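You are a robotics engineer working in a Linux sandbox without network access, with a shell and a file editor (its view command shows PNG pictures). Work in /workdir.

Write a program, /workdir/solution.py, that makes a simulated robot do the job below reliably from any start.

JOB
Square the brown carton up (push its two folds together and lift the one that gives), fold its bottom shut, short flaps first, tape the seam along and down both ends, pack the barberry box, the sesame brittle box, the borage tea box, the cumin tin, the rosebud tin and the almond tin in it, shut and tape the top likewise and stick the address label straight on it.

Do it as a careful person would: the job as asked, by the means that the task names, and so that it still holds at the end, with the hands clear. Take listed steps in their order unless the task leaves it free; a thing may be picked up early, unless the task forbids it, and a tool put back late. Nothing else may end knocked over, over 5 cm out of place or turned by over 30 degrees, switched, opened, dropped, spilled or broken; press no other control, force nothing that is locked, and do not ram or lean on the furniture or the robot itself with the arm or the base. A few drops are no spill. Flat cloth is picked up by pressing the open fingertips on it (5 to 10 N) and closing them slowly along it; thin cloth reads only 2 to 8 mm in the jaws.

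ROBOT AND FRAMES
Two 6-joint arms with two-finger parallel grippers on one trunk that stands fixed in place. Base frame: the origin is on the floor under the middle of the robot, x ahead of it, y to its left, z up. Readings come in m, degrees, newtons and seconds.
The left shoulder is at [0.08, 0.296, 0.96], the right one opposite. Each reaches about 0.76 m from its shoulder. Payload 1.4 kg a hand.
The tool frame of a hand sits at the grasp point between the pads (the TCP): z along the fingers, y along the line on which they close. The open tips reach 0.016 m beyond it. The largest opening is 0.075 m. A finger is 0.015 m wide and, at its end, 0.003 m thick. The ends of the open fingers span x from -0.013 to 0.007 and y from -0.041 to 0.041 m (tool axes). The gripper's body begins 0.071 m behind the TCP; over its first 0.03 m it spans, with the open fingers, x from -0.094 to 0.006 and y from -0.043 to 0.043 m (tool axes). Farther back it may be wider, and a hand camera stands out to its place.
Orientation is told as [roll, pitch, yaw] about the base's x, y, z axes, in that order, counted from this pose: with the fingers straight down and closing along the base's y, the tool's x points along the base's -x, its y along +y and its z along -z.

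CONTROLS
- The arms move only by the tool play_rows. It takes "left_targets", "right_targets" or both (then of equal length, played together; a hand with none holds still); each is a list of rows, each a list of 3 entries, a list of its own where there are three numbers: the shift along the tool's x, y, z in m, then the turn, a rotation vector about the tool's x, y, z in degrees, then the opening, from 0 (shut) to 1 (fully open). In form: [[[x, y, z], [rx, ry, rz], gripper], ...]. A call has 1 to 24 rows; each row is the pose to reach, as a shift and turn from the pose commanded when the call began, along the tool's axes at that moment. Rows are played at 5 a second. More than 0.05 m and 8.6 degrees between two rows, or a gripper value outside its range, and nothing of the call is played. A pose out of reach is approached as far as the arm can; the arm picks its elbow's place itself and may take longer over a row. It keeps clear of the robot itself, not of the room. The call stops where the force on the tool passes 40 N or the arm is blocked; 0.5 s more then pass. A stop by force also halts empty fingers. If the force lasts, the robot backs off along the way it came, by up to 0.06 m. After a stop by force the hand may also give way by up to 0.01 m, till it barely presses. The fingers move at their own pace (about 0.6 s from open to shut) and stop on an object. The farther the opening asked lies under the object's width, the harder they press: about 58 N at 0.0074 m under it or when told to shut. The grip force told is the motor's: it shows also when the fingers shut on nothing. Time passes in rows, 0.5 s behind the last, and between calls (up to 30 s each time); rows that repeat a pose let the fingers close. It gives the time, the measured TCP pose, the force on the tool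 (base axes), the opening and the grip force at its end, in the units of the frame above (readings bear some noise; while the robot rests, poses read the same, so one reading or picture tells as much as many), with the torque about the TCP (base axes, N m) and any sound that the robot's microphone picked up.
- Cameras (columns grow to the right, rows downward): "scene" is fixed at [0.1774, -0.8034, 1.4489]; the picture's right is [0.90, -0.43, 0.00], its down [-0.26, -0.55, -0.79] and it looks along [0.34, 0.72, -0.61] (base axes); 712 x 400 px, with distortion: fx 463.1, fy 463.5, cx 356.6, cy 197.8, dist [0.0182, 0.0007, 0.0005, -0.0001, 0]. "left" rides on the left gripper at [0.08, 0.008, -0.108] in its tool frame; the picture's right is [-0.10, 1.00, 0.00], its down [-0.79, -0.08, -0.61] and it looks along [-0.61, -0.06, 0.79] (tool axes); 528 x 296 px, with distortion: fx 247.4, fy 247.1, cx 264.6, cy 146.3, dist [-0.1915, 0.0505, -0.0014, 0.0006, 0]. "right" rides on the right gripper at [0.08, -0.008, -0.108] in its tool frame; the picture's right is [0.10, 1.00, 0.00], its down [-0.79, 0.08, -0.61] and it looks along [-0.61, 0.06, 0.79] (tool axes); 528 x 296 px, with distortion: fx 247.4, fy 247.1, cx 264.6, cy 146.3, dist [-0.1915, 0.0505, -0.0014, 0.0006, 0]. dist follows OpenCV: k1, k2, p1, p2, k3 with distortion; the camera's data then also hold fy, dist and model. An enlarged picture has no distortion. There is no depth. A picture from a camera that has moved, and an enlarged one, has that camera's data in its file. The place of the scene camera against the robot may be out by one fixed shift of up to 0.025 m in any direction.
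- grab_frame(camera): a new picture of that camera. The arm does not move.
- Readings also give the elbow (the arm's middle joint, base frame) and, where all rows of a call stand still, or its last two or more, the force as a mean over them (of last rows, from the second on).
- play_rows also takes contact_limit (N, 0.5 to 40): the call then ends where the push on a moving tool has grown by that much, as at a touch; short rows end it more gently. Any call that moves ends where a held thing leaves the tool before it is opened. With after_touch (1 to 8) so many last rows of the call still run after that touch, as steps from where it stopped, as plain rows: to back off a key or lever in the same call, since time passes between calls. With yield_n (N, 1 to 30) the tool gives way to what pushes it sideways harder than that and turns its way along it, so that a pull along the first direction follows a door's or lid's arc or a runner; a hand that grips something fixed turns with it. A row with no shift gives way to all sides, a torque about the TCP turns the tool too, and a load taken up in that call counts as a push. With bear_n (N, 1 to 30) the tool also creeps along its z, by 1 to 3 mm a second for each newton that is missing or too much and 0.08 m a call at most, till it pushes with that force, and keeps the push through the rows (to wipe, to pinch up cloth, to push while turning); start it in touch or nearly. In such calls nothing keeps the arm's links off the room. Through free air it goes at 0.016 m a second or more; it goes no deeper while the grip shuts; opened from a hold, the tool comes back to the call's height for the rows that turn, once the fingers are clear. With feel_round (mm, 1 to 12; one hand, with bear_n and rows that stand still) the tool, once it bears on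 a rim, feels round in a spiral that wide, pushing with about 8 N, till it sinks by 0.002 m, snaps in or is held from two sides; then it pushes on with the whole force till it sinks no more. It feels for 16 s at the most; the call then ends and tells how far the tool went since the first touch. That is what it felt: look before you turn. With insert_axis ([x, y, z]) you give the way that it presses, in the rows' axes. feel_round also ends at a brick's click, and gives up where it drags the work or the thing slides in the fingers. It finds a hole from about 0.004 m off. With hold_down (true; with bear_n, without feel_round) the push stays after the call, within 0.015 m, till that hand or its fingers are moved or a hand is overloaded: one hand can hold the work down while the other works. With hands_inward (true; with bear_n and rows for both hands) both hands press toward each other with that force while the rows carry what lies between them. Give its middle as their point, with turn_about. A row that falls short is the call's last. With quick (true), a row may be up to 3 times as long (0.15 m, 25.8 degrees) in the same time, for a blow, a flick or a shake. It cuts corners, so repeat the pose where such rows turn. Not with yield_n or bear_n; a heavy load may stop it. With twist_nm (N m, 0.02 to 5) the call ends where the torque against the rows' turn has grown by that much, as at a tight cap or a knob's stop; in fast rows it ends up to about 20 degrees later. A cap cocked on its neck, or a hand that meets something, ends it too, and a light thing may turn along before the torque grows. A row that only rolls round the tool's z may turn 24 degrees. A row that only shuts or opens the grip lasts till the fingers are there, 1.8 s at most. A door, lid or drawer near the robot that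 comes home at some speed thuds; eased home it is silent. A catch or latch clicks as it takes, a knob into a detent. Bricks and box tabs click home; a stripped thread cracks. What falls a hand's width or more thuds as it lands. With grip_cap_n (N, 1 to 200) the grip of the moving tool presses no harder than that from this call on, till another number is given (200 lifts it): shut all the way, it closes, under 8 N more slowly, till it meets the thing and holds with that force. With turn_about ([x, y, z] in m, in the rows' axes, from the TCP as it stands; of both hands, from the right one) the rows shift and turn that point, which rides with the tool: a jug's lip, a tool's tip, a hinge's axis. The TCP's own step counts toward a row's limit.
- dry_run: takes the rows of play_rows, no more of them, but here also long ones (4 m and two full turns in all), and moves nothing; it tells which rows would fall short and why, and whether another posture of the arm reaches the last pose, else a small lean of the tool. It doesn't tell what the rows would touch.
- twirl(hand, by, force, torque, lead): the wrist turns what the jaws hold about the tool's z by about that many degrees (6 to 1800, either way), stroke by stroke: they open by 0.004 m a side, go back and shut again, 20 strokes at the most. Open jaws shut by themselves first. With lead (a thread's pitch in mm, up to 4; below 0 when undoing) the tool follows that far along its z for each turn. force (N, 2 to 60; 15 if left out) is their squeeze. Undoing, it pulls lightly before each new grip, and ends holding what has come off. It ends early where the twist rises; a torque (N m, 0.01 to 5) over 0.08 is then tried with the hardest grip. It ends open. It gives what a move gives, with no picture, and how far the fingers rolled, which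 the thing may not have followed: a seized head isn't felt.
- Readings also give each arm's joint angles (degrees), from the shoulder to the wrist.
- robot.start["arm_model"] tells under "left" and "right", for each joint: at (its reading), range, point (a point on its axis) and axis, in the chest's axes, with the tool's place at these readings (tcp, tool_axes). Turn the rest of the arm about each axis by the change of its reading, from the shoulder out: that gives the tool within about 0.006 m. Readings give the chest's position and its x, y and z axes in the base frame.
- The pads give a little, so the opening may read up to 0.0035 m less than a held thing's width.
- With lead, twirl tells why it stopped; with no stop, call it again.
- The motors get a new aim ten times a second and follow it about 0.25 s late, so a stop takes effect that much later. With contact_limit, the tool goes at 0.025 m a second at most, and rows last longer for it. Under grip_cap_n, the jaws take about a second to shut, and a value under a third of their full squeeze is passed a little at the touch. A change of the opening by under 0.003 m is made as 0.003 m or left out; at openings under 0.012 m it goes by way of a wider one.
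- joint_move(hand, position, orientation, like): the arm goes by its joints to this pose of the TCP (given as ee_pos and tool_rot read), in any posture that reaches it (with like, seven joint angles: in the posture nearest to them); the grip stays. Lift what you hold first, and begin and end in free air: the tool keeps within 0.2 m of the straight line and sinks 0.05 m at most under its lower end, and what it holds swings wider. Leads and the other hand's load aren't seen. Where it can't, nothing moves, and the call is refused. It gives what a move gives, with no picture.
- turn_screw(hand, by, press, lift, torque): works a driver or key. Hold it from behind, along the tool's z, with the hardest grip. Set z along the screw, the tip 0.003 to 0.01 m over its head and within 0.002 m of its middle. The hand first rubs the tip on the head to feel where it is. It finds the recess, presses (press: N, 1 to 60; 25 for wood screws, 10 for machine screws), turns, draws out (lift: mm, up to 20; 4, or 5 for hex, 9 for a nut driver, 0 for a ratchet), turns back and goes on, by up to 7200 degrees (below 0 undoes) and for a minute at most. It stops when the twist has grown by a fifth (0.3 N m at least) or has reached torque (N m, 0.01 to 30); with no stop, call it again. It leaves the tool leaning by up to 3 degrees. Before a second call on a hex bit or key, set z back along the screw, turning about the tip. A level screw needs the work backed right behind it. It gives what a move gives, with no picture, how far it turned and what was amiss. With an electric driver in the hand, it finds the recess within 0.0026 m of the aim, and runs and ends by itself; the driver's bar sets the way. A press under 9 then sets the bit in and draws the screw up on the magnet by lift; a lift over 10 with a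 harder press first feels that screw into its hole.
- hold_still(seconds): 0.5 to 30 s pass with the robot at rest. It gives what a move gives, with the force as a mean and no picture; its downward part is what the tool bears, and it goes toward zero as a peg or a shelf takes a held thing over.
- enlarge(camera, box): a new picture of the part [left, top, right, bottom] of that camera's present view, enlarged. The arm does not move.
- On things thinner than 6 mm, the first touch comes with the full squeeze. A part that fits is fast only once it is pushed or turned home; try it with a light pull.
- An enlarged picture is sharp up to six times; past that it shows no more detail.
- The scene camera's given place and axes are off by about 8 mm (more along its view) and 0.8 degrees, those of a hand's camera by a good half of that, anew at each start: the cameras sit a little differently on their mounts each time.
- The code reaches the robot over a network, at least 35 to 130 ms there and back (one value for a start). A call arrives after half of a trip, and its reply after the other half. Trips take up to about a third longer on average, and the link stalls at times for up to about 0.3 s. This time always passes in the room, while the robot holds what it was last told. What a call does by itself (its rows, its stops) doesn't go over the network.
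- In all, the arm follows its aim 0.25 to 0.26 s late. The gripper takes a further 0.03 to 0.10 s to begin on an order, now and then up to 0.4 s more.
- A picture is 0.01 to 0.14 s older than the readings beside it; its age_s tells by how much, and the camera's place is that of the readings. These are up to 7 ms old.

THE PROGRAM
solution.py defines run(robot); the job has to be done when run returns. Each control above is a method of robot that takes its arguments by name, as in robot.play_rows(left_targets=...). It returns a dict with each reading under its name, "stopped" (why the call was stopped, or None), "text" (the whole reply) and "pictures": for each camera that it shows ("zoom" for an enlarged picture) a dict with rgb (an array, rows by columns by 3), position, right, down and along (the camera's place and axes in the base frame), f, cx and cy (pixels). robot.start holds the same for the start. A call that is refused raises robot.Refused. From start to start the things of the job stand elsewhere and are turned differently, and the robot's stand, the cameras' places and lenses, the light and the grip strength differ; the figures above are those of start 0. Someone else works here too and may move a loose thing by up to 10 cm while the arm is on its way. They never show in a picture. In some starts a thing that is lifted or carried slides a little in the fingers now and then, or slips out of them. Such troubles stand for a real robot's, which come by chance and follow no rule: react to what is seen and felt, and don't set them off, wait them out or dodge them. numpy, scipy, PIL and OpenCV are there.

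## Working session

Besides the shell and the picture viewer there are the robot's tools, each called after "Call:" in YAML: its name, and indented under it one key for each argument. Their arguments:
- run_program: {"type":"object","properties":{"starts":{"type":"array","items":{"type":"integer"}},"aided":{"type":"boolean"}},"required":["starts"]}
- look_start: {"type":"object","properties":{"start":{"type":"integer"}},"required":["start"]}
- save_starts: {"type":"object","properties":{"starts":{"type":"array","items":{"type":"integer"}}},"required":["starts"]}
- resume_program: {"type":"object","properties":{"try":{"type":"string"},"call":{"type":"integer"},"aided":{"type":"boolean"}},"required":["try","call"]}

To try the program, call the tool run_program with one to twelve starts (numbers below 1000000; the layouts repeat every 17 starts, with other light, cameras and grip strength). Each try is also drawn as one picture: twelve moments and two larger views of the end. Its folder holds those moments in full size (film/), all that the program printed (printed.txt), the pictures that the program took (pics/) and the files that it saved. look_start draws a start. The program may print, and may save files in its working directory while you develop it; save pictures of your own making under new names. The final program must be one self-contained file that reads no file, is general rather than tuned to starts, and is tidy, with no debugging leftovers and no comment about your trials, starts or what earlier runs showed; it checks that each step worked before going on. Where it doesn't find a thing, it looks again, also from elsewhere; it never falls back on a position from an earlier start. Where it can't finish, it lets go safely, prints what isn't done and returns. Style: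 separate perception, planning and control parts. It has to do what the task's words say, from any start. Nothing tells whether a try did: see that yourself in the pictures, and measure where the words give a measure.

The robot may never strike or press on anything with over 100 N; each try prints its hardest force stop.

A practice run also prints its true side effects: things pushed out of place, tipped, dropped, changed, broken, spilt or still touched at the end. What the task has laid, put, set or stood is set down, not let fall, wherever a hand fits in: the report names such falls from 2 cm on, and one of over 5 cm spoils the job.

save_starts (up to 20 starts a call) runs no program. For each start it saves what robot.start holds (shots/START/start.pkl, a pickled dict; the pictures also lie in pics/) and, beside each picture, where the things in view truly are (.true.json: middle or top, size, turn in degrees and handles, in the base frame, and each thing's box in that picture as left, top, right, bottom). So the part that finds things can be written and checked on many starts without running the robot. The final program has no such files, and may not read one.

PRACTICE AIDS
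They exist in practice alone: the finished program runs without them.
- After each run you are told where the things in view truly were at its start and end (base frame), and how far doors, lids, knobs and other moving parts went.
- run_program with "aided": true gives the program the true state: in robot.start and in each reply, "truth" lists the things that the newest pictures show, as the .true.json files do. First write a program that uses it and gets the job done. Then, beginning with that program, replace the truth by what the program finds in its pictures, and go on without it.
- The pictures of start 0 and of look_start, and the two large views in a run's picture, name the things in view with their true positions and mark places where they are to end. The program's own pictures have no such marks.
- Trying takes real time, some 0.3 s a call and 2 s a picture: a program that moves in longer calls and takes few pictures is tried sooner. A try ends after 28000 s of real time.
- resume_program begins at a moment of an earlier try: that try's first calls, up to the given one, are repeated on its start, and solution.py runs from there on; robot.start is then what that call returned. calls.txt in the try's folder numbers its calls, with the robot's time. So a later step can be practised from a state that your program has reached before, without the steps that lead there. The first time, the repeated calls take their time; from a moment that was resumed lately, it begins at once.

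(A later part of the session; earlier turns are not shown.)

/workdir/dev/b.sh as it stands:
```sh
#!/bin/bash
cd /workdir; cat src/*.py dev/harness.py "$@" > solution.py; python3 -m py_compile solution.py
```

View /workdir/view/a.png

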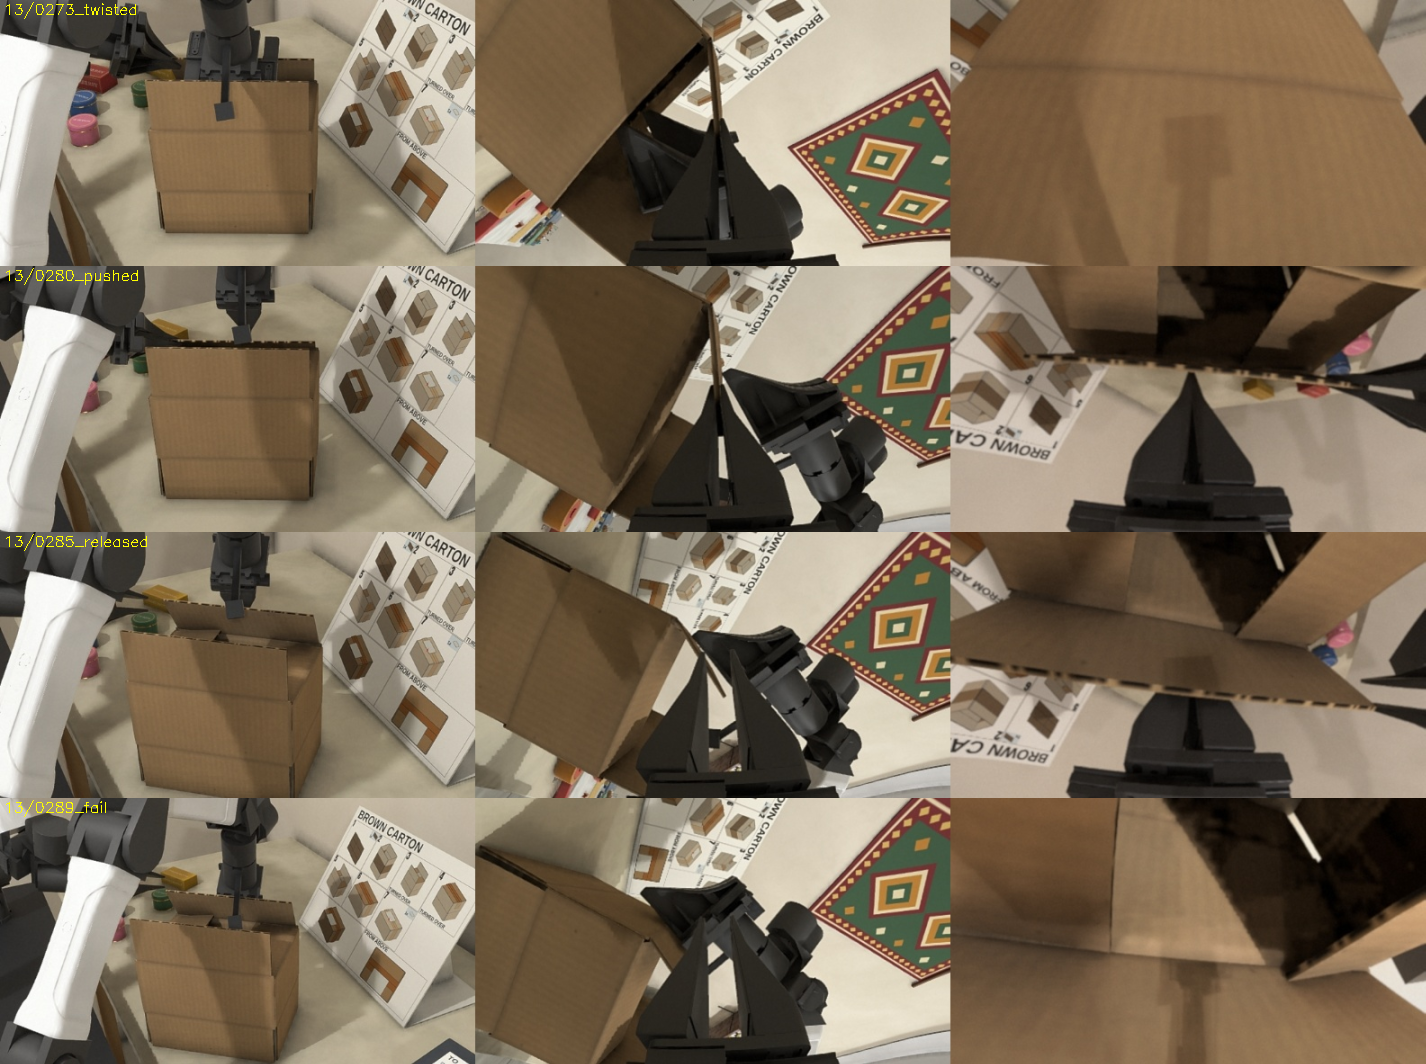

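```bash
cd /workdir && ls && wc -l src/*.py && ls runs | tail -20 && cat dev/go.sh
```

```text
__pycache__
dev
pics
runs
shots
solution.py
src
start0
view
   251 src/a_geom.py
   214 src/b_things.py
   446 src/c_see.py
   177 src/d_plan.py
   252 src/e_moves.py
   198 src/f_control.py
   191 src/g_eyes.py
   339 src/h_work.py
   362 src/i_work.py
  2430 total
064_start0
064_start1
064_start12
064_start15
064_start16
064_start3
064_start4
064_start6
064_start7
064_start8
065_start0
065_start10
065_start13
065_start4
066_start13
067_start13
068_start13
069_start13
070_start13
071_start13
#!/bin/bash
# dev/go.sh STOP [RUN K] [extra.py] : build; with RUN K resume before step K
cd /workdir; python3 - "$@" > /tmp/x_cfg.py <<'P'
import sys,base64,zlib,glob
a=sys.argv[1:]; print('STOP =',a[0])
if len(a)>2:
    d=glob.glob(f'runs/{a[1]}')[0]; b=open(f'{d}/ck{a[2]}.pkl','rb').read()
    print('RESUME =',repr(base64.b64encode(zlib.compress(b)).decode()))
    exec(open('dev/lib.py').read()); print('try',d[5:],'call',undump(b)[3],file=sys.stderr)
else: print('RESUME = None')
P
dev/b.sh dev/x_run.py /tmp/x_cfg.py $4
```

```bash
cd /workdir && cat src/i_work.py
```

```text
FLAP_READING, HANDLE_READING = 0.003, 0.022


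class Flaps(Work):
    """The open end of the standing carton."""

    def look(self, shear=0.1, flaps=(0.1, 0.1, 0.1, 0.1)):
        eyes = self.eyes
        eyes.carton_standing(eyes.views_of_carton(), shear, flaps)

    def glance(self, shear=0.1, flaps=(0.1, 0.1, 0.1, 0.1)):
        """Fit the carton without moving the hands."""
        eyes = self.eyes
        views = [eyes.view(hand) for hand in HANDS] + [eyes.scene_at(self.world.carton.centre, 0.18)]
        eyes.carton_standing(views, shear, flaps, (0.01, 0.01, 4))

    def lead(self, x, y, degrees):
        """Lead the carton to a place by one of its flaps, taking hold anew as often as needed."""
        hands, world = self.hands, self.world
        for _ in range(5):
            degrees = heading(world.carton.u) + wrap(degrees - heading(world.carton.u))
            if math.dist((x, y), world.carton.centre[:2]) < 0.02 and abs(degrees - heading(world.carton.u)) < 7:
                return
            steps = carton_way(world.carton, x, y, degrees, 12)

            def poses(pinch, count):
                hand, side, end, pitch = pinch
                way = [flap_pinch(c, side, end, 0, pitch) for c in steps[:count]]
                return self.way_in(hand, way[0], 0.06) + way[1:]

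            def progress(pinch):
                eases = (self.ease({pinch[0]: [p]}, 0.04, "carton") > 0.3 for p in poses(pinch, 13))
                return (sum(1 for _ in itertools.takewhile(bool, eases)) - 3) / 12

            pinch = best_of(carrying_pinches(), progress, "leading the carton")
            hand, count = pinch[0], 1 + round(progress(pinch) * 12)
            way = poses(pinch, count)
            log('lead', pinch, count)  #D
            hands.park(OTHER[hand])
            hands.arrive(0.04, **{hand: way[:3]})
            hands.take_hold("flap", FLAP_READING, 40, hand)
            hands.move(0.012, **{hand: [Aim(p, Z * 1.2) for p in way[2:]] + way[-1:]})
            hands.settle(hand, within=0.003)
            world.carton = steps[count - 1]
            hands.set_grip(**{hand: 0.03})
            hands.move(**{hand: self.way_in(hand, way[-1], 0.06)[1::-1]})
            self.look(3 * (not world.carton.foot) + 0.1, (3, 3, 3, 3))
        raise Trouble("the carton does not come into place")

    def turn_round(self):
        carton = self.world.carton
        self.world.carton = Carton.standing(*carton.centre[:2], heading(-carton.u), foot=90)
        self.lead(*PACKING_SPOT)

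    def pinches(self, carton):
        return {hand: flap_pinch(carton, hand, -1) for hand in HANDS}

    def hold_square(self):
        """Take both short flaps, bring the carton to its place, and pull it square."""
        hands, world = self.hands, self.world
        self.look(12 * (not world.carton.foot) + 0.1, (4, 4, 4, 4))
        if self.ease({hand: self.way_in(hand, p) for hand, p in self.pinches(world.carton).items()}, 0.045, "carton") < 0.3:
            self.lead(*SHORT_SPOT)
        hands.arrive(0.045, **{hand: self.way_in(hand, p) for hand, p in self.pinches(world.carton).items()})
        hands.take_hold("flap", FLAP_READING, 25, *HANDS)
        steps = carton_way(world.carton, *SHORT_SPOT, 8, 90)
        hands.move(0.012, **{hand: [Aim(self.pinches(c)[hand], Z * 1.5) for c in steps] + [self.pinches(steps[-1])[hand]] for hand in HANDS})
        world.carton, pull = steps[-1], 0.0
        for _ in range(5):
            self.glance(4 * (not world.carton.foot) + 0.1)
            log('shear', world.carton.shear, world.carton.centre, heading(world.carton.u))  #D
            if abs(world.carton.shear - 90) < 1:
                return
            pull += (90 - world.carton.shear) * 0.0018
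            hands.move(0.005, **{hand: shifted(p, SIDE[hand] * steps[-1].v * pull) for hand, p in self.pinches(steps[-1]).items()})
        raise Trouble("the carton does not come square")

    def fold_short(self, hand):
        """With the other hand holding the carton, fold a short flap in, well beyond flat."""
        hands, carton, other = self.hands, self.world.carton, OTHER[hand]
        anchor, last, width = hands.aims[other].pose, 126 if carton.foot else 135, 0.041
        offset = carton.v * ((tips_of(hands.aims[hand].pose) - tips_of(flap_pinch(carton, hand, -1))) @ carton.v)

        def fold(angles, width, share=1.0):
            aims = [short_fold(carton, hand, a, width, share * np.interp(a, (0, 14, 90), (0, 4.5, 7))) for a in angles]
            hands.move(0.008, {hand: width / FULL_OPENING},
                       **{hand: [Aim(shifted(aim.pose, offset), aim.force, aim.point) for aim in aims],
                          other: [Aim(anchor, -vec(*aim.force[:2], 4)) for aim in aims]})
            log('fold', hand, angles[-1], mm(hands.lag(hand)), mm(hands.lag(other)))  #D

        fold((6, 12), 0)
        fold((18,), 0.019)
        fold((30, 45, 60, 75), width)
        width *= not carton.foot
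        fold((80, 90, 105), width)
        fold((120, last), width)
        short = hands.lag(hand) @ unit(hands.aims[hand].force)
        fold((110, 90, 70, 50, 35), width, 0)
        hands.move(**{hand: self.way_in(hand, hands.aims[hand].pose)[0], other: anchor})
        if short > 0.02:
            raise Trouble(f"the {hand} short flap is caught")
        self.world.carton = carton.but(**{hand: 75})

    def fold_shorts(self):
        hands, world = self.hands, self.world
        self.hold_square()
        self.fold_short("left")
        grip = back_pinch(world.carton)
        hands.arrive(0.035, left=[shifted(backed(grip, 0.045), Z * 0.02), backed(grip, 0.02), grip])
        hands.take_hold("flap", FLAP_READING, 200, "left")
        self.fold_short("right")
        hands.park("right")
        steps = carton_way(world.carton, *LONG_SPOT, 10)
        hands.move(0.012, left=[Aim(back_pinch(c), Z * 0.8) for c in steps] + [back_pinch(steps[-1])])
        hands.settle("left", within=0.003)
        world.carton = steps[-1]
        self.eyes.view_from("right", world.carton.centre, 0.36)
        self.glance(3 * (not world.carton.foot) + 0.1)

    def fold_longs(self):
        """Fold the long flaps over the short ones; the left hand is left holding both."""
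        hands, carton = self.hands, self.world.carton
        span = short_span(carton)
        hands.travel("right", backed(span, 0.1), FULL_OPENING)
        hands.move(right=backed(span, 0.04))
        hands.settle("right")
        hands.move(0.008, right=Aim(span, -Z * 2))
        hands.move(0.006, left=[Aim(back_pinch(carton, angle), -Z * 5) for angle in (10, 20, 30, 41)])
        log('twisted', mm(hands.lag('left')), mm(hands.lag('right'))); snap('twisted', cams=HANDS)  #D
        hands.move(right=backed(span, 0.1))
        hands.move(0.006, {"right": 0}, left=Aim(back_pinch(carton, 58), -Z * 5), right=backed(span, 0.1))
        hands.move(right=[backed(long_push(carton, "back", 55).pose, 0.04), long_push(carton, "back", 52).pose])
        hands.move(0.006, right=long_push(carton, "back", 58, 7))
        log('pushed', mm(hands.lag('left')), mm(hands.lag('right'))); snap('pushed', cams=HANDS)  #D
        hands.set_grip(left=0.016)
        hands.move(0.012, left=[back_pinch(carton, 58), backed(back_pinch(carton, 58), 0.05)])
        log('released', mm(hands.lag('left')), mm(hands.lag('right'))); snap('released', cams=HANDS)  #D
        hands.move(0.006, right=[long_push(carton, "back", angle, force) for angle, force in ((70, 8), (82, 9), (90, 12))])
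        log('back down', mm(hands.lag('right'))); 1/0  #D
        press = back_press(carton, 18, 0)
        hands.move(grips={"left": 0}, left=[shifted(hands.aims["left"].pose, Z * 0.03), shifted(press, Z * 0.04), press])
        hands.move(0.008, left=Aim(press, -Z * 18), right=long_push(carton, "back", 90))
        hands.move(right=backed(hands.aims["right"].pose, 0.1))
        self.world.carton = carton = carton.but(left=90, right=90, back=90)
        self.fold_front(press)

    def fold_front(self, press):
        hands, carton = self.hands, self.world.carton
        start, force = long_push(carton, "front", 0).pose, 0.0
        hands.arrive(0, right=[shifted(start, Z * 0.02 - carton.v * 0.04), shifted(start, -carton.v * 0.012)])
        for angle in (0, 8, 16, 26, 36, 48, 60, 72, 84, 90):
            force += 3 if angle == 8 else 1.5 * (8 < angle < 30)
            aim = long_push(carton, "front", angle, force)
            hands.move(0.008, right=aim, left=Aim(press, -vec(*aim.force[:2] * 0.7, 18)))
            short = -hands.lag("right") @ carton.on_flap("front", angle, 0)[1]
            log('front', angle, round(force, 1), mm(short), mm(hands.lag('right')))  #D
            force = np.clip(force + short * 350, 2, 14) if angle else 0
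        if short > 0.012:
            raise Trouble("the front flap does not go down")
        hands.move(0.008, right=long_push(carton, "front", 90, 11), left=Aim(press, -Z * 13))
        hands.move(0.008, {"left": 0.6}, left=Aim(back_press(carton, 18, 0.045), -Z * 12, tips_of(press)))
        hands.move(0.008, left=Aim(back_press(carton, 0, 0.045), -Z * 16))
        hands.move(0.008, left=Aim(back_press(carton, 0, 0.045), -Z * 21), right=long_push(carton, "front", 90))
        hands.move(right=backed(hands.aims["right"].pose, 0.1))
        self.world.carton = carton.but(front=90)
        log('spanned', mm(hands.lag('left')))  #D


class Gun(Work):
    """The tape gun."""

    OPENING = 0.06

    def grip_ease(self, place, grip):
        return self.ease({"right": self.way_in("right", place @ grip)}, self.OPENING, GUN, "carton", enough=0.012)

    def take(self, grips, *later):
        """Take the gun by the grip that also suits its later places, and tell where it lay."""
        self.eyes.seek(GUN, "right")
        lay = [self.world.places[GUN]]

        def plan():
            lay[0] = self.world.places[GUN]
            grip = best_of(grips, lambda grip: min(self.grip_ease(place, grip) for place in (*lay, *later)), "taking the tape gun", 0.7)
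            return "right", grip, grip

        self.pick(GUN, plan, HANDLE_READING, self.OPENING, 200, GUN_WEIGHT)
        return lay[0]

    def lay(self, place):
        self.put("right", place, HANDLE_READING, self.OPENING)

    def crosswise_place(self):
        """A place, clear of the work, where the gun can be taken both ways round."""
        world, room = self.world, Goods.work_room()
        others, shape = Obstacles(world.solids(GUN)[1:]), balls_of(SHAPES[GUN])[::3]
        options = []
        for x, y, skew in itertools.product(np.arange(0.24, 0.6, 0.02), np.arange(-0.66, -0.16, 0.02), (75, 90, 105, -75, -90, -105)):
            axes = turn(Z, heading(vec(x, y, 0) - ARM_BASE["right"]) + skew)
            place = pose(vec(x, y, TABLE + GUN_HEIGHT) - axes @ vec(-0.2, 0.034, 0), axes)
            footing = world.room_on_table(apply(place, [(0, 0, 0), (-0.17, 0, 0), (-0.17, 0.09, 0), (-0.1, 0.1, 0)]))
            if footing > 0:
                balls = put(place, shape)
                options.append((min(footing + 0.01, others.distance(balls), balls_apart(balls, room) + 0.01, 0.04) - abs(abs(skew) - 90) * 1e-4, place))
        options = sorted((option for option in options if option[0] > 0.008), key=lambda option: -option[0])
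        grips = TAPING_GRIP, best_of(CARRYING_GRIPS, lambda grip: self.grip_ease(world.places[GUN], grip), "taking the tape gun", 0.7)
        return best_of(options, lambda o: min(o[0] / 0.03, *[self.grip_ease(o[1], grip) for grip in grips]), "the tape gun", 0.9)[1]

    def lay_crosswise(self):
        if self.grip_ease(self.world.places[GUN], TAPING_GRIP) < 0.3:
            self.carry(self.crosswise_place())

    def carry(self, place):
        self.take(CARRYING_GRIPS, place)
        self.lay(place)

    def put_back(self):
        self.carry(self.world.gun_home)

    def roll(self, row, left=None):
        """Bring the roller to a row of the track, making up for how far it lagged across its push."""
        hands, carton = self.hands, self.world.carton
        gun, force = gun_at(carton, *row[:3]), carton.u * row[3] - Z * row[4]
        normal = unit(force) if force.any() else force
        self.drift -= normal * (self.drift @ normal)
        gun = shifted(gun, self.felt + self.drift)
        hands.move(0.007, right=Aim(gun @ inverse(hands.held["right"].place), force, gun[:3, 3]), **({"left": left(force)} if left else {}))
        lag = hands.lag("right") - self.drift
        self.drift = np.clip(self.drift + 0.4 * (lag - normal * (lag @ normal)), -0.015, 0.015)
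        log('roll', mm(row[:2]), row[2:], mm([lag @ carton.u, lag @ carton.v, lag[2]]), *hands.sounds[-1:])  #D
        hands.sounds.append('')  #D
        return lag

    def tape(self):
        """With the left hand on the long flaps, run the tape up one end, along the seam and down the other end."""
        hands, carton = self.hands, self.world.carton
        rest = self.take([TAPING_GRIP])
        first, second = tape_track()
        self.drift, self.felt, span = np.zeros(3), np.zeros(3), hands.aims["left"].pose
        hands.travel("right", gun_at(carton, -SEAM_END - 0.025, -0.02, 0) @ TAPING_GRIP)
        for _ in range(2):
            self.roll((-SEAM_END - 0.012, -TAB, 0, 0, 0))
        for row in first:
            self.roll(row, lambda force: Aim(span, -vec(*force[:2] * 0.7, 21 - row[4] * 0.6)))
        anchor = lid_anchor(carton)
        hands.move(0.01, left=[span, shifted(span, Z * 0.04)])
        hands.move(grips={"left": 0}, left=[shifted(span, Z * 0.05 + carton.v * 0.08), shifted(anchor, Z * 0.04 + carton.v * 0.02), anchor])
        for row in second:
            self.roll(row, lambda force: Aim(anchor, -vec(*force[:2] * 0.7, 14)))
        hands.sounds.clear()
        for lean in range(46, 15, -6):
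            self.roll(cutting(lean))
            if any("snap" in sound for sound in hands.sounds):
                break
        self.roll((SEAM_END + 0.025, -TAB, lean, 0, 0), lambda force: anchor)
        hands.move(left=shifted(anchor, Z * 0.05), right=gun_at(carton, SEAM_END + 0.03, 0.04, lean) @ TAPING_GRIP)
        hands.park("left")
        self.lay(rest)


class Shut(Work):
    """The carton with its upper end taped."""

    def look(self):
        Flaps(self.hands, self.eyes).look()

    def clamp(self, rows, half, force, lift):
        """Take the carton between the fingertips, lead them through rows of (point, heading, pitch), and let go."""
        hands = self.hands

        def aims(row, spare=0.0, force=0.0, lift=0.0):
            return {hand: Aim(p, -SIDE[hand] * level(row[1]) * force + Z * lift) for hand, p in wall_pushers(*row, half, spare).items()}

        hands.arrive(0, **{hand: [aims(rows[0], spare)[hand].pose for spare in (0.035, 0.008)] for hand in HANDS})
        hands.move(0.008, **aims(rows[0], 0, force))
        hands.move(0.011, **{hand: [aims(row, 0, force, lift)[hand] for row in rows[1:]] for hand in HANDS})
        log('clamp', [mm(hands.lag(h)) for h in HANDS])  #D
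        hands.move(0.008, **aims(rows[-1], 0, force, -1))
        hands.move(0.01, **aims(rows[-1], 0.03))

    def turn_over(self):
        """Tip the carton on to its far end, and from there on to its taped bottom."""
        self.look()
        carton = self.world.carton
        self.clamp(quarter_turn(vec(*(carton.centre + carton.u * 0.02)[:2], 0), heading(carton.u) - 90, (0.42, 0), (0.13, 0.12), (55, -17)), 0.079, 7, 1)
        self.world.carton = None
        self.clamp(quarter_turn(vec(0.406, 0, 0), 90, (0.42, 0), (0.075, 0.11), (52, -20)), 0.079, 7, 1)
        self.world.carton = Carton.standing(0.413, 0, 0, foot=90)
        self.hands.move(**{hand: shifted(self.hands.aims[hand].pose, SIDE[hand] * Y * 0.04 + Z * 0.02) for hand in HANDS})
        Flaps(self.hands, self.eyes).look(flaps=(5, 5, 5, 5))

    def push_aside(self):
        self.look()
        steps = carton_way(self.world.carton, *LABEL_SPOT, 6)
        self.clamp([(c.centre + Z * 0.01, heading(c.u) - 90, 20) for c in steps], 0.079, 9, 1.5)
        self.world.carton = steps[-1]
        self.look()


class Label(Work):
    def stick(self):
        hands, world = self.hands, self.world
        self.eyes.seek(LABEL, "right")
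        feeder, carton = world.places[LABEL], world.carton
        place = lying(*(carton.lid() + carton.v * 0.026)[:2], wrap(heading(carton.u), 180), carton.lid()[2] + 0.001)

        def ease(side):
            grip = feeder @ label_grip(side)
            return self.ease({"right": [backed(grip, 0.04), grip, label_lowered(place, side, 0.09), label_lowered(place, side, 0)]},
                             0.034, LABEL, "carton", enough=0.01)

        side = best_of((1, -1), ease, "taking the label")
        grip, away = feeder @ label_grip(side), feeder[:3, 0]
        hands.arrive(0.034, right=[shifted(grip, Z * 0.01 - away * 0.05), shifted(grip, -away * 0.025), grip])
        hands.set_grip(200, right=0)
        hands.move(0.008, right=shifted(grip, Z * 0.07 - away * 0.05))
        hands.move(right=shifted(grip, Z * 0.13 - away * 0.05))
        hands.travel("right", label_lowered(place, side, 0.1))
        hands.settle("right")
        hands.move(0.008, right=[label_lowered(place, side, height) for height in (0.06, 0.045, 0.03, 0.015, 0)])
        press = label_press(place, 0.03)
        hands.arrive(0.03, left=[shifted(press, Z * 0.05), shifted(press, Z * 0.008)])
        hands.move(0.008, left=Aim(press, -Z * 12))
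        leave = label_lowered(place, side, 0.003, 30)
        hands.move(right=leave)
        hands.set_grip(right=0.009)
        hands.move(0.005, right=shifted(leave, -place[:3, 0] * 0.07))
        hands.move(right=shifted(leave, Z * 0.04 - place[:3, 0] * 0.09))
        for along in (0.047, 0.01, -0.015, -0.043):
            hands.move(left=[press, shifted(press, Z * 0.02)])
            press = label_press(place, along)
            hands.move(left=[shifted(press, Z * 0.02), press])
            hands.move(0.008, left=Aim(press, -Z * 10))
        hands.move(left=[press, shifted(press, Z * 0.05)])


def survey(hands, eyes):
    for hand in HANDS:
        hands.resync(hand)
    hands.park(*HANDS)
    eyes.survey(eyes.tour())
    hands.world.gun_home = hands.world.places.get(GUN)


def steps_of(hands, eyes):
    goods, flat, flaps, gun, shut, label = (kind(hands, eyes) for kind in (Goods, Flat, Flaps, Gun, Shut, Label))
    names = list(BERTHS)

    def packing(names):
        return [(f"pack the {name}", functools.partial(goods.pack, name)) for name in names]

    def closing(end):
        return [(f"fold the short {end} flaps", flaps.fold_shorts), (f"fold the long {end} flaps", flaps.fold_longs), (f"tape the {end}", gun.tape)]

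    return [("look over the table", functools.partial(survey, hands, eyes)), ("lay the tape gun ready", gun.lay_crosswise),
            ("make room", goods.clear), ("square the carton", flat.square), ("stand the carton up", flat.stand_up),
            *closing("bottom"), ("turn the carton over", shut.turn_over), ("set the carton for packing", lambda: flaps.lead(*PACKING_SPOT)),
            *packing(names[:2]), ("turn the carton round", flaps.turn_round), *packing(names[2:]), *closing("top"),
            ("set the carton for the label", shut.push_aside), ("put the tape gun back", gun.put_back), ("stick the label on", label.stick),
            ("take the hands clear", lambda: hands.park(*HANDS))]
```

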